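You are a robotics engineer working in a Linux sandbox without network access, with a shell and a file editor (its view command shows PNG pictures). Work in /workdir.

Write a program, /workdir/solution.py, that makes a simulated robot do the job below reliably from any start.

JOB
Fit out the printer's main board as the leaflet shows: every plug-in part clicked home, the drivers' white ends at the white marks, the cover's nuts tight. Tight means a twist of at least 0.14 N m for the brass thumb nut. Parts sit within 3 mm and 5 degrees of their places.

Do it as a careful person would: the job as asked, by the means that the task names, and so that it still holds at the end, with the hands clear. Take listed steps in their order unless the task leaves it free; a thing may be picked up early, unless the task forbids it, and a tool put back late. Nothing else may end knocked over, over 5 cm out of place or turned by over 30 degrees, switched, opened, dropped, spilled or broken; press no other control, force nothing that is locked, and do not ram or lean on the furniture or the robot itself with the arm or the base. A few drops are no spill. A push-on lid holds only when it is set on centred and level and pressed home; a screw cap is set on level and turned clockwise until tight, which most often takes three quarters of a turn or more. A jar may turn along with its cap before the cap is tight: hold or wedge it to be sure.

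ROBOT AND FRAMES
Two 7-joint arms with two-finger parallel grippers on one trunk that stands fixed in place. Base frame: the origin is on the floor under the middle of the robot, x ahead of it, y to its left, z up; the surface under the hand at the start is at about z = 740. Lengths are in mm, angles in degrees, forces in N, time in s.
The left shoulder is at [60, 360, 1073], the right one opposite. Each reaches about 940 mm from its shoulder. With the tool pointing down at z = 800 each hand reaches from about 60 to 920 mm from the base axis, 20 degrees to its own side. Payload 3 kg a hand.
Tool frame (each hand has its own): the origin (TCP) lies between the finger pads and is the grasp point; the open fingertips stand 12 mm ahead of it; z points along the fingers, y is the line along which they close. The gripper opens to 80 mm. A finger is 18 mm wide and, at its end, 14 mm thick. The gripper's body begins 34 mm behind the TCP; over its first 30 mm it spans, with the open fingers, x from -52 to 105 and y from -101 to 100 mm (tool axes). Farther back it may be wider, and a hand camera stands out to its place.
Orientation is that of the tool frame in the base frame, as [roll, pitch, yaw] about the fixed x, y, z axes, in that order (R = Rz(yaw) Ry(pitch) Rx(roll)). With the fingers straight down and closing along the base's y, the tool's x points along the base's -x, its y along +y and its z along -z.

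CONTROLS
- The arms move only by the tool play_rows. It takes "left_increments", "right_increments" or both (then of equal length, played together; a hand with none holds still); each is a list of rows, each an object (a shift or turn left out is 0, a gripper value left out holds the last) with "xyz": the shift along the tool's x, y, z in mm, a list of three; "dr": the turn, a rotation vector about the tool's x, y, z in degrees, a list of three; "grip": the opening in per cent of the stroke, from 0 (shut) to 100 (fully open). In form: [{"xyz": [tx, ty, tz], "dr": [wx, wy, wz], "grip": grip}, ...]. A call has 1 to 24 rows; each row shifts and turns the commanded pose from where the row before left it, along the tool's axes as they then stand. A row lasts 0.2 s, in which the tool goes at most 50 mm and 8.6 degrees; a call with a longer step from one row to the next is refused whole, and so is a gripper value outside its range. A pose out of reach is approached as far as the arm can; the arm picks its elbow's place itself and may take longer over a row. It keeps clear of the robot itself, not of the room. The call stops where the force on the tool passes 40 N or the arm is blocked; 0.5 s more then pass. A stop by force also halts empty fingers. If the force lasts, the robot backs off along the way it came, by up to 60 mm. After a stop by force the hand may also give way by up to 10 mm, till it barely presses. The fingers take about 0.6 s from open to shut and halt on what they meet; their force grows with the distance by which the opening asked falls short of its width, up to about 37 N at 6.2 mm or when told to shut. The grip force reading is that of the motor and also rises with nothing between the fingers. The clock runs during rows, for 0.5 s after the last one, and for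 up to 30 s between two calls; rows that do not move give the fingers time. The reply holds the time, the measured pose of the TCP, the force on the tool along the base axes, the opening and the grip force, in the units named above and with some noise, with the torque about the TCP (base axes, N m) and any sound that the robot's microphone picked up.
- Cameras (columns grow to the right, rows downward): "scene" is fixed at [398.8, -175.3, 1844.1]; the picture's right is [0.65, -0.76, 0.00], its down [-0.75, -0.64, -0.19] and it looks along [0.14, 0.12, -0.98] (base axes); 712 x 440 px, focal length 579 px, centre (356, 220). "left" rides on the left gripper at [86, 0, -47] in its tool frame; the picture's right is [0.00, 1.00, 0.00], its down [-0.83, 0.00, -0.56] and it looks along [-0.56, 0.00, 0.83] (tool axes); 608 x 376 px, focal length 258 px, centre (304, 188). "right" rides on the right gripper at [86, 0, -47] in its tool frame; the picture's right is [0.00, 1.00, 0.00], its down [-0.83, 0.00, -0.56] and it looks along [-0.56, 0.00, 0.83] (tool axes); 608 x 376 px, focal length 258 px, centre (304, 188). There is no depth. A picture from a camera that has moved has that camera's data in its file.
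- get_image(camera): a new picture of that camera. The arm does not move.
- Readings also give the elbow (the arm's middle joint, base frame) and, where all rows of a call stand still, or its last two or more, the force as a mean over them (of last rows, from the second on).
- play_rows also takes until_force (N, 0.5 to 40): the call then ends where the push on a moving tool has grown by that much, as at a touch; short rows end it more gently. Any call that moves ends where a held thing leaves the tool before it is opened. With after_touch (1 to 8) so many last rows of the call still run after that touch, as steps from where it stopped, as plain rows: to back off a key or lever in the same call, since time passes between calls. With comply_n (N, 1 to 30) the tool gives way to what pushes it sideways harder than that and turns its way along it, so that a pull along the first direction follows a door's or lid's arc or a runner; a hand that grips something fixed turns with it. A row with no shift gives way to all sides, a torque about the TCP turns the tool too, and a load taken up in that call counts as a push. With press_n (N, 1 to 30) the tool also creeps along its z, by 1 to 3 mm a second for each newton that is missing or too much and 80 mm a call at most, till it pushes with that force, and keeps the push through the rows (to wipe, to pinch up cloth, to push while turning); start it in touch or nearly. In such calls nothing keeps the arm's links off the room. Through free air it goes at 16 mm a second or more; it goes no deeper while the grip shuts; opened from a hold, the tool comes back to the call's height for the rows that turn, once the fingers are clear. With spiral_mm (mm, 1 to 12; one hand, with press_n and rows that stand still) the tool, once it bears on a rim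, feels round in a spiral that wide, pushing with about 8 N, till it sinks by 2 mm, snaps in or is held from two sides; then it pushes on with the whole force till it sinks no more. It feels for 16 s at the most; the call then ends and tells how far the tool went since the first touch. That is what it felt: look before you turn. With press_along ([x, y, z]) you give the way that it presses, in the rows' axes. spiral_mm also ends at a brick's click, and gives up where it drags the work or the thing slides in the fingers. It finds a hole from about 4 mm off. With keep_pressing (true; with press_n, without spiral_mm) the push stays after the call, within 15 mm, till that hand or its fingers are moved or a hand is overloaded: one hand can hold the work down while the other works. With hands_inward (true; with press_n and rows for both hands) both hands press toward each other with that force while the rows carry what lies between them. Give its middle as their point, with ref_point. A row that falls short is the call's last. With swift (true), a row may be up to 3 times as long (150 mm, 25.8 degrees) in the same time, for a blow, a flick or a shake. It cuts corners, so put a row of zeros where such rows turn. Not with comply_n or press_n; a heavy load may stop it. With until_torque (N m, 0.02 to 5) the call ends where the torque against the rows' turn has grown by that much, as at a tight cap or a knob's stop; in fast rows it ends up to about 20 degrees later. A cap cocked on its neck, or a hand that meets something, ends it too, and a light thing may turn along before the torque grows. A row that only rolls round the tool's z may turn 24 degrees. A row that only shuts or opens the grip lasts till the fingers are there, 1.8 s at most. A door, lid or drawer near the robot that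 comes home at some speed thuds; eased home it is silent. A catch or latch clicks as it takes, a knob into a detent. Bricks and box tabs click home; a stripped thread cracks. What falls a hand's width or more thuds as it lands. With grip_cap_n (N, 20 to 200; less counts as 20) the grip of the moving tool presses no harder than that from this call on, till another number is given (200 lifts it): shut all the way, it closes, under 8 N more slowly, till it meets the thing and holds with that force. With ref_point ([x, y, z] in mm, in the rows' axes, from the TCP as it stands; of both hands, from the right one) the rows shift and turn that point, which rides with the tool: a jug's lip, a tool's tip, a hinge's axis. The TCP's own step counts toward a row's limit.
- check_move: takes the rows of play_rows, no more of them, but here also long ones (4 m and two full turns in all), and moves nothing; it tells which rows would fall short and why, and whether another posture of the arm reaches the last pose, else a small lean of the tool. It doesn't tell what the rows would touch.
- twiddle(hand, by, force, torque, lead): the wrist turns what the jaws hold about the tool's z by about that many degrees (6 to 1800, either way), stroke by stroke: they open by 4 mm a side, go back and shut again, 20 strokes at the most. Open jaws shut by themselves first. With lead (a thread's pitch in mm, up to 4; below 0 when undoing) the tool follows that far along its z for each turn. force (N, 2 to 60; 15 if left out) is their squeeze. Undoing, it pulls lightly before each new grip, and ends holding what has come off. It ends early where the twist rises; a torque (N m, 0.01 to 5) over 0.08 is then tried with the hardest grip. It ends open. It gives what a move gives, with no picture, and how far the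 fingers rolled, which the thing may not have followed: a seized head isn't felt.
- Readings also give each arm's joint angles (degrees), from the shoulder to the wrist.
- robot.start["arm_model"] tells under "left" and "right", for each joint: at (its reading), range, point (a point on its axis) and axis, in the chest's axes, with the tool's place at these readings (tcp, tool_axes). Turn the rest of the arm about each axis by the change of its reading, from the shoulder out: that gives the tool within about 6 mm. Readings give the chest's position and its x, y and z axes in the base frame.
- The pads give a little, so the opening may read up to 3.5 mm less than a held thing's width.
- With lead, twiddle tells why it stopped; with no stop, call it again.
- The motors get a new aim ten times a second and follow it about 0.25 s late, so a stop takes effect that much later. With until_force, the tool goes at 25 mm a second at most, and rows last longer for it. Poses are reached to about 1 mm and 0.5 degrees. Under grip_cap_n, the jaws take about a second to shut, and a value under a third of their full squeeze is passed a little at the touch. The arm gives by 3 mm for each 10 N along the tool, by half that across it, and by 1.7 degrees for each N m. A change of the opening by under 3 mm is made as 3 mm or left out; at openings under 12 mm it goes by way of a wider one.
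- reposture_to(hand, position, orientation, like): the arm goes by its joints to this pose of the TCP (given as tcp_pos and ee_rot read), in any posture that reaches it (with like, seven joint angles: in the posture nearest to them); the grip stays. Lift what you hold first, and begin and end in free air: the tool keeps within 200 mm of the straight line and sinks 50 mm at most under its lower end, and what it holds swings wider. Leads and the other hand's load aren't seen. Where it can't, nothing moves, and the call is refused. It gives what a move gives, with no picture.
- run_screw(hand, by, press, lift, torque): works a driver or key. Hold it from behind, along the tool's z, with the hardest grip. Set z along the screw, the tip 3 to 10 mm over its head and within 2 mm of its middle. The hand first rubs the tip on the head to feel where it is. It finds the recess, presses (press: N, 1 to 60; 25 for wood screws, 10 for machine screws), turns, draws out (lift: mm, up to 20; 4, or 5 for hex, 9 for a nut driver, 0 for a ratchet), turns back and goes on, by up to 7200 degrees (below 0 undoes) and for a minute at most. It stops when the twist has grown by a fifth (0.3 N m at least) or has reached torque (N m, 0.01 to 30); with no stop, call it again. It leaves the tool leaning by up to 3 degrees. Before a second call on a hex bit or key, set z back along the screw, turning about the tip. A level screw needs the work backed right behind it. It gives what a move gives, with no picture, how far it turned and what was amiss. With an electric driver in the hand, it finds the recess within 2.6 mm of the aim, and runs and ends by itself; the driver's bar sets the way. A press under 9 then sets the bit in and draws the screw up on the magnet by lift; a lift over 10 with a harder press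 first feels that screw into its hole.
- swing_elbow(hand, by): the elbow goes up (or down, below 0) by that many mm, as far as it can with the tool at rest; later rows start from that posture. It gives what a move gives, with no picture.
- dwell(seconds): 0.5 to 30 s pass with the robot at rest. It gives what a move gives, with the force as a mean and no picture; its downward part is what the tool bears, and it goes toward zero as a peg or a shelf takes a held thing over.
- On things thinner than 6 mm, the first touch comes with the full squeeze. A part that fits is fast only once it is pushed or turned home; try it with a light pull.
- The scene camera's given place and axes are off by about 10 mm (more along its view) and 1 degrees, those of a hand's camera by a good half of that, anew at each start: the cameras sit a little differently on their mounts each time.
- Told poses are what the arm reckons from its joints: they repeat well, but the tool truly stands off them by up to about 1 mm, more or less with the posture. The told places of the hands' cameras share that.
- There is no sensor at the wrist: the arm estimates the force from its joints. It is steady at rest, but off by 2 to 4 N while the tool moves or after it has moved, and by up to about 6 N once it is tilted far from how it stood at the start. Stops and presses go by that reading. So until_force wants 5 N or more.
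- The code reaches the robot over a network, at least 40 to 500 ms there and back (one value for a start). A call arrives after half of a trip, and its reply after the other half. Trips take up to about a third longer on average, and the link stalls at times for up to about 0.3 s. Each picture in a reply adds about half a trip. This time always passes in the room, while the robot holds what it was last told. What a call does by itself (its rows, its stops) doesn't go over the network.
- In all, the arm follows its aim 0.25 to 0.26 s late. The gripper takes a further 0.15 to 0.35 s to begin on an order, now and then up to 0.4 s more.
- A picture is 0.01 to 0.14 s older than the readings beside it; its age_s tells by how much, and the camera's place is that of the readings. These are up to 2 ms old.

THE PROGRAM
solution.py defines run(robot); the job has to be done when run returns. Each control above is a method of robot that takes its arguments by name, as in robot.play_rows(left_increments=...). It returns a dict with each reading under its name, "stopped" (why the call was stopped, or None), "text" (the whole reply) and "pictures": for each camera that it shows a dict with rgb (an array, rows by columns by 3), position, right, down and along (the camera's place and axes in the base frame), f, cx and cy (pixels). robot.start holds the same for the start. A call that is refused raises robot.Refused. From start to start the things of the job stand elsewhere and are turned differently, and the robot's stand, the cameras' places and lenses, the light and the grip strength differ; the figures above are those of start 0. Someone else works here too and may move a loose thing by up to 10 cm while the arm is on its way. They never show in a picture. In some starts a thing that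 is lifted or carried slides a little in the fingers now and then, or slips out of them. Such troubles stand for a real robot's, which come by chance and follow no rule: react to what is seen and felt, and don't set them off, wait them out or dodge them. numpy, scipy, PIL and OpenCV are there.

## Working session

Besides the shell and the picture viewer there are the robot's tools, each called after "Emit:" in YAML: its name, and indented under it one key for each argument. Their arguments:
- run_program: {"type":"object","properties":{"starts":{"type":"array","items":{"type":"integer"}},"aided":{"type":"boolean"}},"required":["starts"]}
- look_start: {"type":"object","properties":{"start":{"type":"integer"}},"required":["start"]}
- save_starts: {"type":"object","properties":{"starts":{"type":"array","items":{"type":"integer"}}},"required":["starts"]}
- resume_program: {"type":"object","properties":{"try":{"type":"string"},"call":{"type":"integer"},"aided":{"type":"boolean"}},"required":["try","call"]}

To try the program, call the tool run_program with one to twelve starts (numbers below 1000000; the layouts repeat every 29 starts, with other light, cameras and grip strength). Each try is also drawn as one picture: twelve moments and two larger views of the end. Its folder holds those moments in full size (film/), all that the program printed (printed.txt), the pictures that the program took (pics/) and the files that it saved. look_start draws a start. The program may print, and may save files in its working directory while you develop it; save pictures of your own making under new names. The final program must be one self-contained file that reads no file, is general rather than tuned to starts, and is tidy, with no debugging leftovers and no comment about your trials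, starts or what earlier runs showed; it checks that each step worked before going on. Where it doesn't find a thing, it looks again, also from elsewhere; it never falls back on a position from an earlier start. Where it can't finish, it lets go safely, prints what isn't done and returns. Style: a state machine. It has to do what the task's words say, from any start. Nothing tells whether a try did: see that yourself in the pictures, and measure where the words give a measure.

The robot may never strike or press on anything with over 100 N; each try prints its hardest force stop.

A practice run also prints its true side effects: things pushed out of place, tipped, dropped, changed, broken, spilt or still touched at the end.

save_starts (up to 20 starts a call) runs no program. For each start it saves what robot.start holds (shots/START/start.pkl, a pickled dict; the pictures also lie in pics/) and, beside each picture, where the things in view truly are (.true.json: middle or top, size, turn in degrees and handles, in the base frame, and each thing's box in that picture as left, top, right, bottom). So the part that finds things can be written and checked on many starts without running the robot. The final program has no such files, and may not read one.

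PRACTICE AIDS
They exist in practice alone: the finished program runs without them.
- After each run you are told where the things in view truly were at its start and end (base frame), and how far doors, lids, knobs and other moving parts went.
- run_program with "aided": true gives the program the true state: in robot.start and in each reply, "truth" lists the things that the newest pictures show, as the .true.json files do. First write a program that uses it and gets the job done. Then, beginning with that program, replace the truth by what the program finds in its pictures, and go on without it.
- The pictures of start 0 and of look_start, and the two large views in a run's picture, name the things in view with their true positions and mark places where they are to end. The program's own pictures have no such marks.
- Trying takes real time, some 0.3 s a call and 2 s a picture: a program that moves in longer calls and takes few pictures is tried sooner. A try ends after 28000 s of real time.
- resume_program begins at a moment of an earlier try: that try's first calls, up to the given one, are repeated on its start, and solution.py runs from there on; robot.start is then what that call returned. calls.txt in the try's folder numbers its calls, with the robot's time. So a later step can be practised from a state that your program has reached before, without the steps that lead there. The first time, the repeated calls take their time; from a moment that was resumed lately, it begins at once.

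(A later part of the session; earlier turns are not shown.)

```bash
cd /workdir; ls; ls src dev tmp runs; wc -l src/*; cat dev/build.sh dev/calls.py
```

```text
dev
pics
runs
shots
solution.py
src
start0
tmp
dev:
ba0.py
base0.py
base1.py
base2.py
build.sh
calls.py
cams0.py
collect1.py
devrun.py
dims.py
ed.py
logs.py
logwrap.py
mont.py
vis.py
vis0.py

runs:
003_start0
004_start0
005_start0
006_start0
007_start0
008_start0
009_start0
010_start0
011_start0
012_start0
012_start1
012_start10
013_start0
014_start0
014_start13
014_start16
014_start2
014_start20
014_start22
014_start23
014_start25
014_start27
014_start4
014_start6
014_start7
015_start0
016_start0
017_start0
017_start1
017_start2
017_start3

src:
a_base.py
b1_vision.py
b2_models.py
b3_scene.py
b4_world.py
c_arm.py
d_plan.py
e_job.py

tmp:
a.png
b.png
ba0.pkl
bdims.py
boards.py
cal.pkl
cal.py
cal2.pkl
cal3.pkl
crops.py
crops2.py
e0.png
e1.png
e2.png
e3.png
e4.png
e5.png
e6.png
err.py
fine.py
fing.py
furn.pkl
lay.py
leaf.png
leaf.py
leaf2.py
m.png
m2.png
ov.py
p16.py
pdims.py
plan.py
reach.py
scenes0.png
scenes1.png
scenes2.png
surv.py
tdims.py
v1.py
v2.py
worlds.pkl
   85 src/a_base.py
  310 src/b1_vision.py
  105 src/b2_models.py
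  301 src/b3_scene.py
   98 src/b4_world.py
  139 src/c_arm.py
  271 src/d_plan.py
  355 src/e_job.py
 1664 total
#!/bin/bash
# build.sh [dev [extra]]
cd /workdir
cat src/*.py > solution.py
if [ "$1" = dev ]; then cat dev/logwrap.py dev/devrun.py $2 >> solution.py; fi
python -m pyflakes solution.py 2>/dev/null || python -c "import ast;ast.parse(open('solution.py').read())"
import sys; sys.path.insert(0,'/workdir/dev')
import pickle,numpy as np
from scipy.spatial.transform import Rotation as R
np.set_printoptions(suppress=True,linewidth=200,precision=1)
f=open(f'/workdir/runs/{sys.argv[1]}/log.pkl','rb'); a,b=int(sys.argv[2]),int(sys.argv[3])
while True:
    try: e=pickle.load(f)
    except Exception: break
    if e['call']=='note' and a<=e['n']<=b: print('--',e['state'])
    if e['call'] in('start','note') or not a<=e['n']<=b: continue
    k=e['args']; r=e['reply']
    if e['call']=='get_image': print(e['n'],'pic',k['camera']); continue
    s=k.get('hand') or ('left' if 'left_increments' in k else 'right'); rows=k.get(s+'_increments',[])
    tot=np.sum([x.get('xyz',[0,0,0]) for x in rows],0) if rows else ''
    text=[l for l in r['text'].split('\n') if not l.startswith(('left_','right_','chest','t:')) and 'joints allow' not in l and 'stops so far' not in l]
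    print(e['n'],s[0],len(rows),tot,[round(x['grip']*.8) for x in rows if 'grip' in x] or '',{x:y for x,y in k.items() if 'incr' not in x and x not in('hand','press_along')} or '','t',r['t'],r[s+'_tcp_pos'],r[s+'_ee_rot'],'F',r[s+'_wrist_force'],'g',r[s+'_finger_gap'],r[s+'_joint angles'] if len(sys.argv)>4 else '',' | '.join(text)[:200])
```

```bash
cd /workdir; cat src/a_base.py src/c_arm.py
```

```text
import copy
import enum
import itertools
from collections import namedtuple
from functools import cached_property

import cv2
import numpy as np
from scipy.spatial.transform import Rotation

# ---------------------------------------------------------------------------------------------
# Poses: 4 x 4 matrices, mm and degrees
# ---------------------------------------------------------------------------------------------

UP = np.array([0.0, 0.0, 1.0])


def pose(rotation=np.eye(3), position=(0, 0, 0)):
    matrix = np.eye(4)
    matrix[:3, :3], matrix[:3, 3] = rotation, position
    return matrix


def shift(x=0.0, y=0.0, z=0.0):
    return pose(position=(x, y, z))


def turn(x=0.0, y=0.0, z=0.0):
    return pose(cv2.Rodrigues(np.radians([x, y, z]).astype(float))[0])


def nudge(change):
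    """The pose for three shifts followed by a rotation vector."""
    return shift(*change[:3]) @ turn(*change[3:6])


def inverse(matrix):
    return pose(matrix[:3, :3].T, -matrix[:3, :3].T @ matrix[:3, 3])


def apply(matrix, points):
    return np.asarray(points, float) @ matrix[:3, :3].T + matrix[:3, 3]


def rotation_vector(matrix):
    return Rotation.from_matrix(matrix[:3, :3]).as_rotvec(degrees=True)


def unit(vectors):
    return vectors / np.maximum(np.linalg.norm(vectors, axis=-1, keepdims=True), 1e-9)


def wrap(angle):
    return (angle + 180.0) % 360.0 - 180.0


def heading(vector):
    return np.degrees(np.arctan2(vector[1], vector[0]))


def apart(one, other):
    """The distance of two points as seen from above."""
    return float(np.hypot(one[0] - other[0], one[1] - other[1]))


def hand_pose(position, yaw=0.0, pitch=0.0):
    """A tool that points down and closes level. Its camera's side rises with the pitch."""
    return shift(*position) @ turn(z=yaw) @ turn(y=180) @ turn(y=pitch)


def yaw_of(tool):
    return wrap(heading(tool[:3, 1]) - 90.0)


def pitch_of(tool):
    return np.degrees(np.arctan2(tool[2, 0], -tool[2, 2]))


def squared(tool):
    """The nearest tool pose that closes level."""
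    return hand_pose(tool[:3, 3], yaw_of(tool), pitch_of(tool))


def at_height(matrix, z):
    return shift(z=z - matrix[2, 3]) @ matrix


# ---------------------------------------------------------------------------------------------
# The arms
# ---------------------------------------------------------------------------------------------

STROKE = 80.0
UPPER_ARM, FOREARM, WRIST_OFFSET, HAND_LENGTH = 326.6, 392.8, 88.0, 210.4
FOREARM_CRANK = np.radians(12.1)
ROLL_MIDDLE, ROLL_RANGE = -45.0, 164.0
THREAD_PITCH = 0.8


def grip_row(opening):
    return {"grip": float(np.clip(100.0 * opening / STROKE, 0, 100))}


class Arm:
    """One arm with its gripper and camera. It keeps track of the pose that it was last told."""

    def __init__(self, robot, side):
        self.robot, self.side = robot, side
        self.outward = 1.0 if side == "left" else -1.0
        self.reply = robot.start
        self.aim = self.tool
        self.shoulder = np.array(robot.start["arm_model"][side]["point"][0]) + robot.start["chest position"]
        picture = robot.start["pictures"][side]
        axes = Rotation.from_matrix(np.array([picture["right"], picture["down"], picture["along"]]).T)
        self.mount = inverse(self.tool) @ pose(axes.as_matrix(), picture["position"])
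        self.board = None       # the board's pose as this arm reckons it
        self.snapped = False    # whether something was heard to click home

    @property
    def tool(self):
        rotation = Rotation.from_euler("xyz", self.reply[self.side + "_ee_rot"], degrees=True)
        return pose(rotation.as_matrix(), self.reply[self.side + "_tcp_pos"])

    @property
    def gap(self):
        return self.reply[self.side + "_finger_gap"]

    def posture(self, tool):
        """The stretch from shoulder to wrist, the wrist's bend and its roll, with the elbow up."""
        along = tool[:3, 2]
        hinge = unit(np.cross(UP, tool[:3, 3] - self.shoulder))
        for _ in range(3):
            offset = unit(np.cross(along, hinge))
            span = tool[:3, 3] - HAND_LENGTH * along - WRIST_OFFSET * offset - self.shoulder
            stretch = np.linalg.norm(span)
            cosine = np.clip((FOREARM ** 2 + stretch ** 2 - UPPER_ARM ** 2) / (2 * FOREARM * stretch), -1, 1)
            droop = np.arccos(cosine) - np.arcsin(span[2] / stretch) + FOREARM_CRANK
            forearm = unit(span * [1, 1, 0]) * np.cos(droop) - UP * np.sin(droop)
            hinge = np.cross(forearm, along) + 0.1 * hinge
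            hinge = unit(hinge) * np.sign(hinge @ np.cross(UP, span))
        bend = np.degrees(np.arctan2(np.cross(forearm, along) @ hinge, forearm @ along))
        roll = np.degrees(np.arctan2(offset @ tool[:3, 1], -offset @ tool[:3, 0]))
        return stretch, bend, wrap(-ROLL_MIDDLE * self.outward - roll)

    def slack(self, tool):
        """How far a pose lies within the arm's reach; below zero it is not to be used."""
        stretch, bend, roll = self.posture(tool)
        return min(708.0 - stretch, stretch - 235.0, 3 * (bend + 12.0), 3 * (ROLL_RANGE - 14.0 - abs(roll)))

    def free_yaw(self, tool):
        """The tool's yaw, counted such that no way between two values passes the wrist's stop."""
        middle = heading(tool[:3, 3] - self.shoulder) + ROLL_MIDDLE * self.outward
        return middle + wrap(yaw_of(tool) - middle)

    def stations(self, start, goal, step):
        """The poses on the way to a goal, one for each row."""
        yaws, pitches = (self.free_yaw(start), self.free_yaw(goal)), (pitch_of(start), pitch_of(goal))
        way = goal[:3, 3] - start[:3, 3]
        angle = np.hypot(yaws[1] - yaws[0], pitches[1] - pitches[0])
        count = int(max(1, np.ceil(np.linalg.norm(way) / step), np.ceil(angle / 7.0)))
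        return [hand_pose(start[:3, 3] + way * k / count, np.interp(k, (0, count), yaws), np.interp(k, (0, count), pitches))
                for k in range(1, count)] + [goal]

    def play(self, rows, **options):
        """Plays rows and tells whether they all ran."""
        self.reply = self.robot.play_rows(**{self.side + "_increments": rows}, **options)
        for row in rows:
            self.aim = self.aim @ nudge([*row.get("xyz", (0, 0, 0)), *row.get("dr", (0, 0, 0))])
        self.snapped |= any(sound in self.reply["text"] for sound in ("snap", "click"))
        done = not self.reply["stopped"] and "out of reach" not in self.reply["text"]
        if not done or "press_n" in options or np.linalg.norm(self.aim[:3, 3] - self.tool[:3, 3]) > 2.5:
            self.aim = self.tool
        return done

    def move(self, *goals, step=45.0, opening=None, **options):
        """Goes through the given poses, with a short rest at each, and takes an opening (mm) at the first."""
        rows, start = [], self.aim
        for goal in goals:
            stations = self.stations(start, goal, step)
            changes = [inverse(one) @ other for one, other in zip([start] + stations, stations)]
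            if not rows or not np.allclose(start, goal, atol=1e-3):
                rows += [{"xyz": change[:3, 3].tolist(), "dr": rotation_vector(change).tolist()} for change in changes]
                rows.append({} if opening is None else grip_row(opening))
            start, opening = goal, None
        return all(self.play(rows[k:k + 24], **options) for k in range(0, len(rows), 24))

    def rise(self, height, step=25.0):
        return self.move(shift(z=height) @ self.aim, step=step)

    def reach(self, goal, **options):
        """Goes to a pose, and makes up for what the arm then misses it by."""
        done = self.move(goal, step=20.0, **options)
        for _ in range(2):
            miss = goal[:3, 3] - self.tool[:3, 3]
            if done and np.linalg.norm(miss) > 0.6:
                done = self.move(shift(*0.8 * miss) @ self.aim)
        return done

    def press(self, force, along, **options):
        """Pushes along a direction of the tool."""
        self.play([{}] * 6, press_n=force, press_along=along.tolist(), **options)

    def twiddle(self, angle, torque):
        """Turns a nut between the fingers and tells whether the twist rose to a torque."""
        self.reply = self.robot.twiddle(hand=self.side, by=angle, force=15, torque=torque, lead=np.copysign(THREAD_PITCH, angle))
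        self.aim = self.tool
        return "rose to the torque" in self.reply["text"]

    def unwind(self):
        """Rolls the wrist away from its stop."""
        roll = self.reply[self.side + "_joint angles"][6] - ROLL_MIDDLE
        count = int(max(0.0, abs(roll) - 100.0) / 20.0)
        if count:
            self.play([{"dr": [0.0, 0.0, float(20.0 * self.outward * np.sign(roll))]}] * count)

    def grip(self, opening):
        self.play([grip_row(opening)])

    def look(self):
        return View(self, self.robot.get_image(camera=self.side)["pictures"][self.side])

    def viewpoint(self, target, yaw, pitch, distance):
        """The tool pose that has a point in the middle of the picture, at a given distance."""
        sight = hand_pose((0, 0, 0), yaw, pitch) @ self.mount
        return hand_pose(np.asarray(target) - sight[:3, 3] - distance * sight[:3, 2], yaw, pitch)
```

```bash
cd /workdir; cat src/e_job.py
```

```text
# ---------------------------------------------------------------------------------------------
# The job
# ---------------------------------------------------------------------------------------------

State = enum.Enum("State", "CALIBRATE SURVEY CHOOSE LOOK PICK HAND_OVER SET_DOWN AIM INSERT SCREW CHECK SEARCH FINISH END")

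# Sets of overview pictures: the camera's shift ahead and outward, its height and the hand's yaw outward.
OVERVIEWS = [(0, 0, 1060, 0), (40, -110, 990, -30), (-30, 70, 1010, 20), (-60, -150, 960, -70)]
# Pictures of the board for calibration: the hand's yaw outward, its pitch and the camera's distance.
BOARD_VIEWS = [(45, 0, 190), (0, 0, 190), (0, 30, 200), (-45, 30, 190), (-45, -15, 170), (-70, 0, 150), (-90, 15, 170),
               (-90, -15, 170), (-135, 0, 190), (-165, 0, 190)]
MEETING = (470.0, 0.0, 900.0)
ABOVE = 45.0
PLUG_FORCE, LIGHT_FORCE = 25.0, 10.0
SNUG_TORQUE, FULL_TORQUE, LEAST_TORQUE = 0.1, 0.18, 0.15
MOST_TRIES, MOST_SURVEYS = 24, 5


class Job:
    """The state machine. One arm works at a time; each state's method returns the next state."""

    def __init__(self, robot):
        self.robot = robot
        self.arms = [Arm(robot, side) for side in ("left", "right")]
        self.arm = self.arms[1]
        self.steps = [list(step) for step in STEPS]
        self.world = self.planner = None
        self.part, self.views, self.plan = None, [], None    # the part in question, its close pictures, its plan
        self.load = None                                     # the held part, in the tool's frame
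        self.seat, self.place = None, None                   # where it is going, and its pose there on the board
        self.doubted = False                                 # whether the last pick was broken off over a picture
        self.tries = self.surveys = 0                        # since a part was last fitted

    def run(self):
        state = State.CALIBRATE
        while state is not State.END:
            try:
                state = getattr(self, state.name.lower())()
            except self.robot.Refused as refusal:
                print("A move was refused:", refusal)
                state = State.END if state is State.FINISH else State.FINISH
        for step in filter(None, self.steps):
            print(f"Not done: {len(step)} x {step[0].kind.name}")

    # ----- Helpers

    @property
    def seats(self):
        """The empty seats of the leaflet's current step."""
        return next(filter(None, self.steps), [])

    @property
    def holding(self):
        return self.arm.gap > 2.5 and "left the tool" not in self.arm.reply["text"]

    def travel(self, goal, opening=None):
        """Takes the working hand to a pose and tells whether it got there."""
        way = self.planner.route(self.arm, goal, self.load) if self.planner else [goal]
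        return self.arm.move(*way, opening=opening)

    def park(self):
        self.travel(hand_pose((400.0, 430.0 * self.arm.outward, 1000.0)), STROKE)

    def use(self, arm):
        """Parks the working arm if another is to work, and goes by that arm's reckoning of the board."""
        if arm is not self.arm:
            self.park()
        self.arm = arm
        if self.world:
            self.world.board = arm.board

    def release(self):
        self.arm.grip(self.arm.gap + RELEASE + 1.0)
        self.arm.rise(ABOVE)
        self.load = None

    def overviews(self):
        """Pictures of the whole table from both hands, from other places than the last time."""
        ahead, outward, height, yaw = OVERVIEWS[self.surveys % len(OVERVIEWS)]
        self.surveys += 1
        views = []
        for arm in self.arms:
            self.use(arm)
            for x, y in ((430, 360), (630, 360), (630, 90), (430, 90)):
                sight = hand_pose((0, 0, 0), yaw * arm.outward, 18)
                tool = shift(*((x + ahead, (y + outward) * arm.outward, height) - (sight @ arm.mount)[:3, 3])) @ sight
                if arm.slack(tool) > 0:
                    self.travel(tool, STROKE)
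                    views.append(arm.look())
        return views

    def board_views(self, board):
        """Close pictures of the board from many sides, with the fingers at two openings."""
        arm, views = self.arm, []
        points = self.planner.world.obstacles(board[:3, 3], [])
        for yaw, pitch, distance in BOARD_VIEWS:
            tool = arm.viewpoint(apply(board, (-10, 0, 0)), yaw * arm.outward, pitch, distance)
            if arm.slack(tool) > 0 and tool[2, 3] > board[2, 3] + 69 and room(tool, hand_boxes(STROKE, 0), points, (0,)) > 6:
                self.travel(tool, (STROKE, 30.0)[len(views) % 2])
                views.append(arm.look())
        return views

    def close_views(self, part):
        views = []
        for tool in self.planner.viewpoints(self.arm, part) or ():
            self.travel(tool, STROKE)
            views.append(self.arm.look())
        return views

    def tool_over_seat(self, height):
        """The tool pose that has the held part at a height over its seat."""
        return squared(self.world.board @ shift(z=height) @ self.place @ inverse(self.load.place))

    def height_over_seat(self):
        return (inverse(self.world.board) @ self.arm.tool @ self.load.place)[2, 3] - self.place[2, 3]

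    def mark_fitted(self, seat, place):
        self.steps = [[other for other in step if other is not seat] for step in self.steps]
        self.world.add_fitted(seat.kind, place)
        self.tries = self.surveys = 0

    # ----- States

    def calibrate(self):
        """Finds the board, corrects both cameras and finds everything else."""
        if self.surveys >= MOST_SURVEYS:
            return State.FINISH
        views = self.overviews()
        for arm in self.arms:
            calibrate_on_pads(arm, [view for view in views if view.arm is arm])
        board = find_board(views)
        if board is None:
            return State.CALIBRATE
        self.planner = Planner(World(board, views), self.arms)
        for arm in reversed(self.arms):
            self.use(arm)
            arm.board, fit = calibrate_on_board(arm, self.board_views(board), board)
            if fit < 0.45:
                return State.CALIBRATE
        self.world = self.planner.world = World(self.arm.board, views)
        self.world.survey(views)
        return State.CHOOSE

    def survey(self):
        if self.surveys >= MOST_SURVEYS:
            return State.FINISH
        self.part = None
        self.world.survey(self.overviews())
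        return State.CHOOSE

    def choose(self):
        """Decides on the next part and its way. It is picked only right after a close look by the same hand."""
        self.tries += 1
        if not self.seats or self.tries > MOST_TRIES:
            return State.FINISH
        kind = self.seats[0].kind
        known = self.world.loose(kind)
        if len(known) < len(self.seats) and not self.surveys:
            return State.SURVEY
        self.plan = self.planner.choose(self.seats, self.part, self.arm)
        if self.plan and self.plan.part is self.part and self.plan.grasp.arm is self.arm:
            return State.PICK
        if self.plan:
            self.part = self.plan.part
            self.use(self.plan.grasp.arm)
            return State.LOOK
        alike = [part for part in self.world.parts if part.kind.colour == kind.colour and not part.fit]
        if not alike:
            return State.SURVEY
        self.part = min(alike, key=lambda part: (part.kind is not kind, part.share))
        self.use(min(self.arms, key=lambda arm: apart(arm.shoulder, self.part.centre)))
        return State.LOOK

    def look(self):
        """Takes two close pictures of a part and its surroundings."""
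        world, expected = self.world, self.part
        if not self.planner.viewpoints(self.arm, expected):
            self.use(self.planner.other(self.arm))
        self.part, self.views = None, self.close_views(expected)
        if not self.views:
            return State.SURVEY
        world.take_in(self.views, expected.centre[:2] - 130, (260, 260), close=True)
        self.part = world.find_again(expected, self.views)
        return State.CHOOSE

    def pick(self):
        """Makes sure from just above that the part is still there, grips it and lifts it."""
        arm, part, grasp = self.arm, self.part, self.plan.grasp
        if not self.travel(shift(z=ABOVE) @ grasp.tool, grasp.opening):
            return State.LOOK
        view = arm.look()
        self.doubted = not self.doubted and share_of(part.kind.shape, part.place, [view]) < 0.15
        if self.doubted:
            return State.LOOK
        seen = settle(part, self.views + [view], self.world.floor_at(part.centre))
        change = seen.place @ inverse(part.place)
        tool = shift(*(seen.centre - part.centre)) @ turned(grasp.tool, rotation_vector(change)[2])
        top = apply(seen.place, part.kind.shape.corners)[:, 2].max()
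        drop = np.clip(top + 4.0 - lowest(tool, FINGER_BOXES[:1]), 5.0, ABOVE)
        if arm.reach(shift(z=drop) @ tool):
            arm.move(shift(z=-drop) @ arm.aim, until_force=10)
        if arm.tool[2, 3] < tool[2, 3] + 2.5:
            arm.grip(0.0)
            if part.kind.size.min() - 3.5 < arm.gap < grasp.width + 2.0 and arm.gap > 0.6 * grasp.width:
                self.load = gripped(part.kind, inverse(arm.tool) @ change @ grasp.tool @ grasp.held)
                self.world.parts.remove(part)
                self.part = None
                arm.rise(ABOVE, step=15.0)
                onward = {Way.TO_SEAT: State.AIM, Way.TO_OTHER_HAND: State.HAND_OVER, Way.ASIDE: State.SET_DOWN}
                return onward[self.plan.way] if self.holding else State.SEARCH
            arm.grip(grasp.opening)
        arm.rise(ABOVE)
        return State.LOOK

    def hand_over(self):
        """Offers the top of a part to the other hand, which looks at it and takes it."""
        giver, taker, kind = self.arm, self.planner.other(self.arm), self.load.kind
        hold = taker_hold(kind, self.load.place)
        spread_angle = np.degrees(np.arccos(np.clip((self.load.place @ hold)[2, 2], -1, 1)))
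        meeting = hand_pose(MEETING + UP * max(0.0, spread_angle - 100.0), -90.0 * giver.outward, -spread_angle / 2)
        arrived = self.travel(meeting)
        if not (arrived and self.holding):
            return State.SET_DOWN if self.holding else State.SEARCH
        offered = Part(kind, taker.board @ inverse(giver.board) @ giver.tool @ self.load.place)
        width, views = giver.gap + 1.0, []
        for backs in ((140.0, 60.0), (25.0,)):
            arrived = arrived and taker.move(*(squared(offered.place @ hold @ shift(z=-back)) for back in backs),
                                             opening=width + 12.0)
            views.append(taker.look())
            offered = find_offered(offered, views, giver)
        goal = squared(offered.place @ hold)
        if arrived and offered.share > 0.2 and taker.reach(goal @ shift(z=-14.0)):
            taker.move(taker.aim @ shift(z=14.0), until_force=8)
            taker.grip(0.0)
        taken = width - 7.0 < taker.gap < width + 3.0
        if taken:
            self.load = gripped(kind, inverse(taker.tool) @ offered.place)
        keeper, leaver = (taker, giver) if taken else (giver, taker)
        leaver.grip(width + 12.0)
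        leaver.move(leaver.aim @ shift(z=-25.0), leaver.aim @ shift(z=-140.0), step=30.0)
        self.arm, load, self.load = leaver, self.load, None
        self.use(keeper)
        self.load = load
        return State.SEARCH if not self.holding else State.AIM if taken else State.SET_DOWN

    def set_down(self):
        """Puts the held part down at a free spot."""
        arm, load = self.arm, self.load
        for _ in range(3):
            spot = self.planner.spot(arm, load, self.seats)
            if spot is None:
                return State.FINISH
            if self.travel(shift(z=20.0) @ spot) and self.holding:
                arm.move(spot, until_force=7)
            if not self.holding:
                return State.SEARCH
            self.world.parts.append(Part(load.kind, spot @ load.place).on_floor(self.world.table))
            if arm.tool[2, 3] < spot[2, 3] + 10.0:
                self.release()
                return State.CHOOSE
        return State.FINISH

    def aim(self):
        """Brings the held part over its seat, and sees how the part sits in the hand and the board under it."""
        arm, kind = self.arm, self.load.kind
        self.tries += 1
        fitting = ready_to_fit(kind, self.load.place) and self.planner.fitting(arm, kind, self.load.place, self.seats)
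        if not fitting or self.tries > MOST_TRIES:
            return State.SET_DOWN
        self.seat, self.place = fitting
        self.world.board = arm.board
        arrived = self.travel(self.tool_over_seat(self.seat.entry + 14.0))
        if not (arrived and self.holding):
            return State.SET_DOWN if self.holding else State.SEARCH
        view = arm.look()
        self.load = find_in_hand(self.load, view)
        self.world.board = find_board_again(self.world, view, self.load)
        return State.INSERT if ready_to_fit(kind, self.load.place) else State.SET_DOWN

    def insert(self):
        """Pushes the held part into its socket or on to its post, feeling for it if need be."""
        arm, kind = self.arm, self.load.kind
        force, down = PLUG_FORCE if kind in PLUG_INS else LIGHT_FORCE, -self.load.place[:3, 2]

        def home():
            if kind in PLUG_INS:
                return arm.snapped
            return self.height_over_seat() < (self.seat.entry - 1.8 if kind is NUT else 1.5)

        arm.snapped = False
        if arm.reach(self.tool_over_seat(self.seat.entry + 2.5), until_force=8):
            arm.move(shift(z=-self.seat.entry - 4.0) @ arm.aim, until_force=7)
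        for options in ({}, {"spiral_mm": 4}):
            if self.holding and (not home() or kind in PLUG_INS and not options):
                arm.press(force, down, **options)
        if not self.holding:
            return State.SEARCH
        if home():
            return State.SCREW if kind is NUT else State.CHECK
        arm.rise(30.0)
        return State.AIM if self.holding else State.SEARCH

    def screw(self):
        """Runs a nut down its post and tightens it."""
        arm = self.arm
        snug = any(arm.twiddle(800, SNUG_TORQUE) for _ in range(5))
        self.tight = snug and any(arm.twiddle(40, torque) for torque in (FULL_TORQUE, LEAST_TORQUE, LEAST_TORQUE))
        self.load = None
        arm.rise(ABOVE)
        arm.unwind()
        return State.CHECK

    def check(self):
        """Lets go of a fitted part and sees whether it sits in its place, in doubt from further sides."""
        kind, seated = self.seat.kind, self.world.board @ self.place

        def in_place(part):
            return part.share > 0.2 and part.fit > 0.2 and abs(part.place[2, 3] - seated[2, 3]) < 2.5

        if self.load:
            self.release()
        self.views = [self.arm.look()]
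        part = find_fitted(kind, seated, self.views)
        if not in_place(part):
            self.views += self.close_views(part)
            part = find_fitted(kind, seated, self.views)
        self.world.board = self.arm.board
        if in_place(part):
            self.mark_fitted(self.seat, self.place)
            return State.CHOOSE
        self.part = part
        if part.share > 0.4 and part.fit > 0.3:
            self.world.parts.append(part)
            return State.CHOOSE
        return State.LOOK

    def search(self):
        """Looks for a part that has left the fingers, first where that happened."""
        lost = Part(self.load.kind, self.arm.tool @ self.load.place)
        self.part, self.load, self.surveys = lost.on_floor(self.world.floor_at(lost.centre)), None, 0
        return State.LOOK

    def finish(self):
        """Puts down what is still held and takes both hands out of the way."""
        if self.load:
            self.arm.move(at_height(self.arm.aim, self.world.table + FINGERTIP), until_force=7)
            self.release()
        self.park()
        return State.END


def run(robot):
    Job(robot).run()
```

```bash
cd /workdir; cat src/d_plan.py src/b4_world.py
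```

```text
# ---------------------------------------------------------------------------------------------
# Planning: where the hand has room, and how a part gets to its seat
# ---------------------------------------------------------------------------------------------

FINGERTIP = 12.3
LEAST_ROOM = 1.0
CLEAR_HEIGHT = 95.0
RELEASE = 7.0
# Boxes round a finger (y from its pad) and round the rest of the hand (y from its middle), low and high corner.
FINGER_BOXES = np.array([[(-9.2, 0, -5), (9.2, 14.3, FINGERTIP)], [(-10, 0, -14), (10, 21, -5)],
                         [(-11, 4, -34), (11, 27, -14)]])
BODY_BOXES = np.array([[(-23, 0, -103), (23, 105, -32)], [(-55, 0, -83), (0, 20, -40)], [(0, 0, -95), (111, 20, -42)],
                       [(-55, 0, -160), (55, 105, -100)], [(-70, 0, -270), (70, 70, -150)]], float)

# A grasp: the tool's pose, the opening on the way there, the width of the part and its pose in the tool's frame.
Grasp = namedtuple("Grasp", "arm tool opening width held")
# A plan: a grasp, and whether the part then goes to its seat, to the other hand or down at a free spot.
Plan = namedtuple("Plan", "part grasp way cost")
Way = enum.Enum("Way", "TO_SEAT TO_OTHER_HAND ASIDE")


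def hand_boxes(opening, width):
    """The boxes of a hand whose fingers close from an opening to a width."""
    return np.concatenate([FINGER_BOXES + [(0, width / 2, 0), (0, opening / 2, 0)], BODY_BOXES])


def room(tool, boxes, points, rises=(0, 7, 16, 30, 50)):
    """The least distance from points to the hand, at a pose and straight above it."""
    least = 20.0
    for rise in rises:
        local = apply(inverse(shift(z=rise) @ tool), points)
        local[:, 1] = abs(local[:, 1])
        for low, high in boxes:
            near = local[((local > low - least) & (local < high + least)).all(1)]
            if len(near):
                least = min(least, np.linalg.norm(np.maximum(np.maximum(low - near, near - high), 0), axis=1).min())
        if least < LEAST_ROOM:
            break
    return least


def lowest(tool, boxes):
    """The height of the lowest corner of boxes that ride with the tool."""
    return tool[2, 3] + (boxes * tool[2, :3]).min(1).sum(1).min()


def taker_hold(kind, held):
    """The pose, in a part's frame, of the hand that takes it by its top from one that holds it by its foot."""
    turns = [shift(z=kind.split + FINGERTIP + 1.0) @ turn(x=180) @ turn(z=angle) for angle in range(0, 360, 90)]
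    spin = turn(z=heading(held[1, :2]) - 90.0) if not kind.period else np.eye(4)
    return min((spin @ option for option in turns), key=lambda option: option[:3, 1] @ held[1, :3])


def ready_to_fit(kind, held):
    """Whether a part that is held in a given way can go to its seat like that."""
    square = kind is COVER or not kind.period or abs(held[1, 1]) > 0.9
    grip = apply(held, (0, 0, kind.hold))
    return square and held[2, 2] < -0.99 and abs(grip[0]) < 4.5 and abs(grip[2]) < (2.5 if kind is NUT else 6.5)


class Planner:
    def __init__(self, world, arms):
        self.world, self.arms = world, arms

    def other(self, arm):
        return next(other for other in self.arms if other is not arm)

    def route(self, arm, goal, load):
        """Poses that lead to a goal over all that is on the table, clear of the leaflet and within reach."""
        boxes = hand_boxes(STROKE, 0)
        if load:
            corners = apply(load.place, load.kind.shape.corners)
            boxes = np.concatenate([boxes, [(corners.min(0), corners.max(0))]])
        start, end = (shift(z=max(0.0, self.world.table + CLEAR_HEIGHT - lowest(tool, boxes))) @ tool
                      for tool in (arm.aim, goal))
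        leaflet = apply(self.world.leaflet, LEAFLET.points)

        def margin(tool):
            return min(arm.slack(tool) + 15.0, room(tool, boxes, leaflet, (0,)), 15.0)

        def drawn_in(tool, radius):
            inward = (arm.shoulder - tool[:3, 3]) * (1, 1, 0)
            return shift(*unit(inward) * max(0.0, np.linalg.norm(inward) - radius)) @ tool

        routes, enough = [], min(margin(start), margin(end)) - 0.5
        for radius in (1000, 760, 700, 640, 580, 520, 460):
            way = [start, drawn_in(start, radius), drawn_in(end, radius), end]
            tools = itertools.chain(*(arm.stations(one, other, 30.0) for one, other in zip(way, way[1:])))
            routes.append((min(map(margin, tools)), way + [goal]))
            if routes[-1][0] >= enough:
                break
        return max(routes, key=lambda route: route[0])[1]

    def viewpoints(self, arm, part):
        """Two poses side by side from which a hand's camera sees a part well, or None."""
        world, best = self.world, (np.inf, None)
        foot = np.r_[part.centre[:2], world.table]
        points, boxes = world.obstacles(foot, []), hand_boxes(STROKE, 0)
        corners = apply(inverse(world.board) @ part.place, part.kind.rough.corners[::2]) + UP
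        height = 150 if part.kind is COVER else 108 + world.floor_at(foot) - world.table
        for swing, pitch, beyond in itertools.product((0, -30, 30, -60, 60, -90, 90), (0, -20), (30, -5, -45, -90)):
            yaw = heading(foot - arm.shoulder) + swing
            tools = [hand_pose(apply(hand_pose(foot, yaw), (-beyond, side, -height)), yaw, pitch) for side in (-55, 55)]
            cost = abs(swing) / 90 - pitch / 20 + abs(beyond - (-45 if part.kind is COVER else 30)) / 100
            if cost < best[0] and min(arm.slack(tool) for tool in tools) > 0:
                eyes = [(inverse(world.board) @ tool @ arm.mount)[:3, 3] for tool in tools]
                cost += 3 * sum(1 - world.assembly.open_to(corners, eye).mean() for eye in eyes)
                if cost < best[0] and min(room(tool, boxes, points, (0,)) for tool in tools) > 8:
                    best = (cost, tools)
        return best[1] and sorted(best[1], key=lambda tool: apart(tool[:3, 3], arm.aim[:3, 3]))

    def fitting(self, arm, kind, held, seats):
        """A seat for a part that is held in a given way and the part's pose on the board, or None."""
        turns = [turn(z=angle) for angle in range(0, 360, kind.period or 15)]
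        options = []
        for seat, spin in itertools.product(seats, turns):
            tool = arm.board @ seat.place @ spin @ inverse(held)
            slack = min(arm.slack(tool), arm.slack(shift(z=70) @ tool))
            over_board = -unit(seat.place[:2, 3]) @ (inverse(arm.board) @ tool)[:2, 0] * (not kind.period)
            if slack > 0:
                options.append((-min(slack, 90) / 60 - over_board - arm.outward * seat.place[1, 3] / 200, seat, spin, tool))
        width, points = kind.size[:2] @ abs(held[1, :2]) if kind.period else kind.size[1], self.world.obstacles(arm.board[:3, 3], [])
        for _, seat, spin, tool in sorted(options, key=lambda option: option[0]):
            if room(tool, hand_boxes(width + RELEASE, width), points, (0, 15)) > LEAST_ROOM:
                return seat, seat.place @ spin
        return None

    def grasp(self, arm, part, stance, tool, width, points):
        """The grasp at a tool pose, opened as far as there is room, with that room; or None."""
        if min(arm.slack(tool), arm.slack(shift(z=70) @ tool)) < 0 or lowest(tool, BODY_BOXES) < self.world.table:
            return None
        if room(tool, BODY_BOXES, apply(stance, part.kind.rough.points), (0,)) < LEAST_ROOM:
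            return None
        for side in (6.0, 4.0, 2.5, 1.6):
            space = room(tool, hand_boxes(width + 2 * side, width), points)
            if space > max(LEAST_ROOM, 0.6 * side):
                return Grasp(arm, tool, width + 2 * side, width, inverse(tool) @ stance), min(space, side)
        return None

    @staticmethod
    def top_grasps(part):
        """The stances, tool poses and widths that hold a standing part: as for fitting or, inverted, by its foot."""
        kind = part.kind
        hold = shift(z=kind.hold) @ turn(y=180) if part.upright else shift(z=kind.split - 1.0 - FINGERTIP)
        angles = (0, 90) if kind is COVER else (0, 180) if kind is DRIVER else (0,)
        for stance, angle in itertools.product(part.stances(), angles):
            yield stance, squared(stance @ turn(z=angle) @ hold), kind.size[0 if angle % 180 else 1]

    @staticmethod
    def side_grasps(part):
        """The stances, tool poses and widths that hold a lying part by its foot, with the camera on that side."""
        for stance in part.stances():
            point = apply(stance, (0, 0, part.kind.split - 10.0))
            height = max(part.bottom + 0.6, part.centre[2] - 6.0) + FINGERTIP
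            tool = hand_pose((*point[:2], height), heading(stance[:3, 2]))
            yield stance, tool, part.kind.size @ abs(tool[:3, 1] @ stance[:3, :3])

    def onward(self, part, seats, arms):
        """The best plan that takes a part on without first moving it to a free spot, or None."""
        level, lean = part.levelled()
        if lean > 3.0 or part.kind is not seats[0].kind:
            return None
        points, plans = self.world.obstacles(part.centre, [part]), []
        options = list(self.side_grasps(level) if abs(level.place[2, 2]) < 0.5 else self.top_grasps(level))
        for arm in arms:
            fitter, way = (arm, Way.TO_SEAT) if part.upright else (self.other(arm), Way.TO_OTHER_HAND)
            known = {}
            for stance, tool, width in sorted(options, key=lambda option: -min(arm.slack(option[1]), 90)):
                grasp, space = self.grasp(arm, part, stance, tool, width, points) or (None, 0)
                if not grasp:
                    continue
                held = grasp.held if part.upright else inverse(taker_hold(part.kind, grasp.held))
                key = tuple(np.round(held[1, :3]))
                if key not in known:
                    known[key] = self.fitting(fitter, part.kind, held, seats)
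                if known[key] or not part.upright and not ready_to_fit(part.kind, held):
                    plans.append(Plan(part, grasp, way, 6 - space + apart(arm.shoulder, part.centre) / 300))
                    if space >= 6:
                        break
        return min(plans, key=lambda plan: plan.cost, default=None)

    def any_grasps(self, part, points, arms):
        """Every way of picking a part up with its cost, the plainest first."""
        kind, closings = part.kind, {}
        middle = apply(part.place, (0, 0, kind.size[2] / 2))
        low = part.bottom + (max(kind.hold - 15.0, 2.0) if part.upright else 0.6)
        heights = (max(low, part.centre[2] - 7.0), max(low, part.centre[2] - 2.0) + 1.5)
        for askew, stance, axis, sign in itertools.product((0, 22, -22), part.stances(), range(3), (1, -1)):
            if abs(stance[2, axis]) < 0.6:
                yaw = (heading(sign * stance[:3, axis]) - 90 + askew) % 360
                closings.setdefault(yaw // 15, (abs(askew) / 3 + 4 * abs(stance[2, axis]), stance, yaw))
        options = [(cost + abs(pitch) / 15 + abs(slide) / 4 + (height > heights[0]) + apart(arm.shoulder, middle) / 300,
                    arm, stance, yaw, pitch, slide, height)
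                   for (cost, stance, yaw), arm, pitch, slide, height in itertools.product(
                       closings.values(), arms, (0, 14, -14, 27, -27, 40, -40), (0, 4, -4, 8, -8, 15, -15), heights)]
        for cost, arm, stance, yaw, pitch, slide, height in sorted(options, key=lambda option: option[0]):
            length, width, _ = abs(turn(z=-yaw) @ stance)[:3, :3] @ kind.size
            if abs(slide) < length / 2 + 2:
                tool = hand_pose(apply(hand_pose(middle, yaw), (slide, 0, 0)), yaw, pitch) @ shift(z=-5.0)
                tool = shift(z=height - lowest(tool, FINGER_BOXES[:1])) @ tool
                found = self.grasp(arm, part, stance, tool, width, points)
                if found:
                    yield found[0], cost + 6 - found[1]

    def aside(self, part, arms):
        """The best plan that moves a part to a free spot, or None."""
        grasps = itertools.islice(self.any_grasps(part, self.world.obstacles(part.centre, [part]), arms), 12)
        return min((Plan(part, grasp, Way.ASIDE, cost) for grasp, cost in grasps), key=lambda plan: plan.cost, default=None)

    def can_be_picked(self, part, points):
        return next(self.any_grasps(part, points, self.arms), None) is not None

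    def in_the_way(self, parts):
        """The loose parts that keep the hand from one of the given ones."""
        return [other for part in parts for other in self.world.parts
                if other is not part and apart(other.centre, part.centre) < 130
                and self.can_be_picked(part, self.world.obstacles(part.centre, [part, other]))]

    def shut_in_by(self, seat):
        """The loose parts that the hand could not get at once a seat is filled."""
        fitted = apply(self.world.board @ seat.place, seat.kind.rough.points)
        return [part for part in self.world.parts if part.kind is not seat.kind and apart(part.centre, fitted.mean(0)) < 220
                and not self.can_be_picked(part, np.r_[self.world.obstacles(part.centre, [part]), fitted])]

    def choose(self, seats, seen, arm):
        """The next move towards filling some seats, or None. A part that an arm has just seen comes first."""
        def onward(part, arms):
            return self.onward(part, seats, arms)

        def choices():
            strays = [part for part in self.world.parts if self.world.over_board(part.centre)]
            yield strays, onward
            yield strays, self.aside
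            yield self.shut_in_by(seats[0]) if seats[0].kind is COVER else [], self.aside
            yield self.world.loose(seats[0].kind), onward
            yield self.world.loose(seats[0].kind), self.aside
            yield self.in_the_way(self.world.loose(seats[0].kind)), self.aside

        for parts, planning in choices():
            plan = planning(seen, [arm]) if seen in parts else None
            plan = plan or min(filter(None, (planning(part, self.arms) for part in parts)),
                               key=lambda plan: plan.cost, default=None)
            if plan:
                return plan
        return None

    def spot(self, arm, load, seats):
        """The tool pose that sets a held part down in the open, best such that it can go on from there; or None."""
        world, fallback = self.world, None
        pitch = min(range(-40, 46), key=lambda pitch: abs(pitch) / 50
                    + Part(load.kind, hand_pose((0, 0, 0), 0, pitch) @ load.place).levelled()[1])
        boxes = hand_boxes(arm.gap + 12, arm.gap)
        need = 150 if load.kind is COVER else 50
        sites = itertools.product(world.board[0, 3] - np.arange(130, 330, 35), world.board[1, 3] + np.arange(-350, 400, 50))
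        for site in sorted(sites, key=lambda site: apart(site, (480, 0)))[:70]:
            points = world.obstacles(np.array(site), [])
            if site[0] < 330 or np.linalg.norm(points[:, :2] - site, axis=1).min(initial=np.inf) < need:
                continue
            for yaw in sorted(range(0, 360, 20), key=lambda yaw: abs(wrap(yaw - yaw_of(arm.aim)))):
                tool = hand_pose((*site, 0), yaw, pitch)
                low = min(Part(load.kind, tool @ load.place).bottom, lowest(tool, boxes) - 0.3)
                tool = shift(z=world.table + 0.3 - low) @ tool
                if min(arm.slack(tool), arm.slack(shift(z=70) @ tool)) < 10 or room(tool, boxes, points) < 5:
                    continue
                fallback = tool if fallback is None else fallback
                part = Part(load.kind, tool @ load.place).on_floor(world.table)
                if not seats or load.kind is not seats[0].kind or self.onward(part, seats, self.arms):
                    return tool
        return fallback


# ---------------------------------------------------------------------------------------------
# What is known of the table
# ---------------------------------------------------------------------------------------------

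class World:
    """The board with what is fitted to it, the tray, the leaflet and the loose parts."""

    def __init__(self, board, views):
        self.board = board
        self.leaflet, self.tray = find_leaflet(views, board), find_tray(views, board)
        if self.leaflet is None:
            self.leaflet = board @ shift(170, 0, -BOARD_HEIGHT) @ LEAFLET_LEAN
        self.assembly, self.parts = BOARD, []

    @property
    def table(self):
        return self.board[2, 3] - BOARD_HEIGHT

    def add_fitted(self, kind, place):
        self.assembly = Shape(self.assembly.prisms + moved(kind.shape.prisms, place), 3.0)

    def loose(self, kind):
        return [part for part in self.parts if part.kind is kind]

    def over_board(self, points):
        return (abs(apply(inverse(self.board), points)[..., :2]) < (70, 95)).all(-1)

    def furniture(self):
        """The shapes and poses of all that is not a loose part."""
        things = [(self.assembly, self.board), (LEAFLET, self.leaflet), (TRAY, self.tray)]
        return [(shape, place) for shape, place in things if place is not None]

    def obstacles(self, centre, without):
        """Points on all things round a place, but for some parts."""
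        things = self.furniture() + [(part.kind.rough, part.place) for part in self.parts if part not in without]
        points = np.concatenate([apply(place, shape.points) for shape, place in things])
        distances = np.linalg.norm(points[:, :2] - centre[:2], axis=1)
        return points[distances < 50 + 5 * np.minimum(points[:, 2] - self.table, 25) + 0.5 * (points[:, 2] - self.table)]

    def floor_at(self, point):
        """The height at which a part would rest at a point."""
        levels = [self.table]
        for shape, place in self.furniture():
            for prism in shape.prisms if shape is not LEAFLET else ():
                local = apply(inverse(place), point)[:2]
                if np.ptp(prism.outline, axis=0).min() > 90 and (abs(local) < prism.outline.max(0)).all():
                    levels.append(place[2, 3] + prism.high)
        return max(levels)

    def before_leaflet(self, point):
        """How far a point of the table lies in front of the leaflet's foot."""
        return (self.leaflet[:2, 3] - point[..., :2]) @ unit(self.leaflet[:2, 0])

    def in_work_area(self, points):
        beside = apply(inverse(self.leaflet), points)[..., 1] > 220
        across = points[..., 1] - self.board[1, 3]
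        return (beside | (self.before_leaflet(points) > 2)) & (across > -480) & (across < 590)

    def take_in(self, views, corner, size, close):
        """Replaces what is known of the small parts in a rectangle by what the views show there."""
        for view in views:
            view.explain(self.assembly.prisms, self.board)
        found = find_small_parts(views, corner, size, self, close)

        def in_sight(part):
            inside = (abs(part.centre[:2] - corner - np.divide(size, 2)) < np.divide(size, 2) - 8).all()
            return inside and all(view.clear[view.cells(part.centre)] for view in views) if close else inside

        self.parts = found + [part for part in self.parts if part.kind is COVER or not (
            in_sight(part) or any(apart(part.centre, other.centre) < 10 for other in found))]

    def find_again(self, expected, views):
        """The part that close views show where one was expected, exactly placed; or None."""
        if expected.kind is COVER:
            cover = find_cover(views, expected.centre[:2] - 130, (260, 260), self)
            self.parts = [part for part in self.parts if part.kind is not COVER] + [cover] * bool(cover)
            return cover if cover and apart(cover.centre, expected.centre) < 30 else None
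        rough = min((part for part in self.parts if part.kind.colour == expected.kind.colour),
                    key=lambda part: apart(part.centre, expected.centre), default=None)
        if rough is None or apart(rough.centre, expected.centre) > 30:
            return None
        self.parts.remove(rough)
        exact = examine(rough, views, self)
        if exact is None or exact.share < 0.3:
            return None
        self.parts.append(exact)
        return exact

    def survey(self, views):
        """Finds all loose parts anew."""
        corner = np.array([280.0, self.board[1, 3] - 490])
        size = (720, 1100)
        self.parts = []
        self.take_in(views, corner, size, close=False)
        cover = find_cover(views, corner, size, self)
        self.parts += [cover] if cover else []
```

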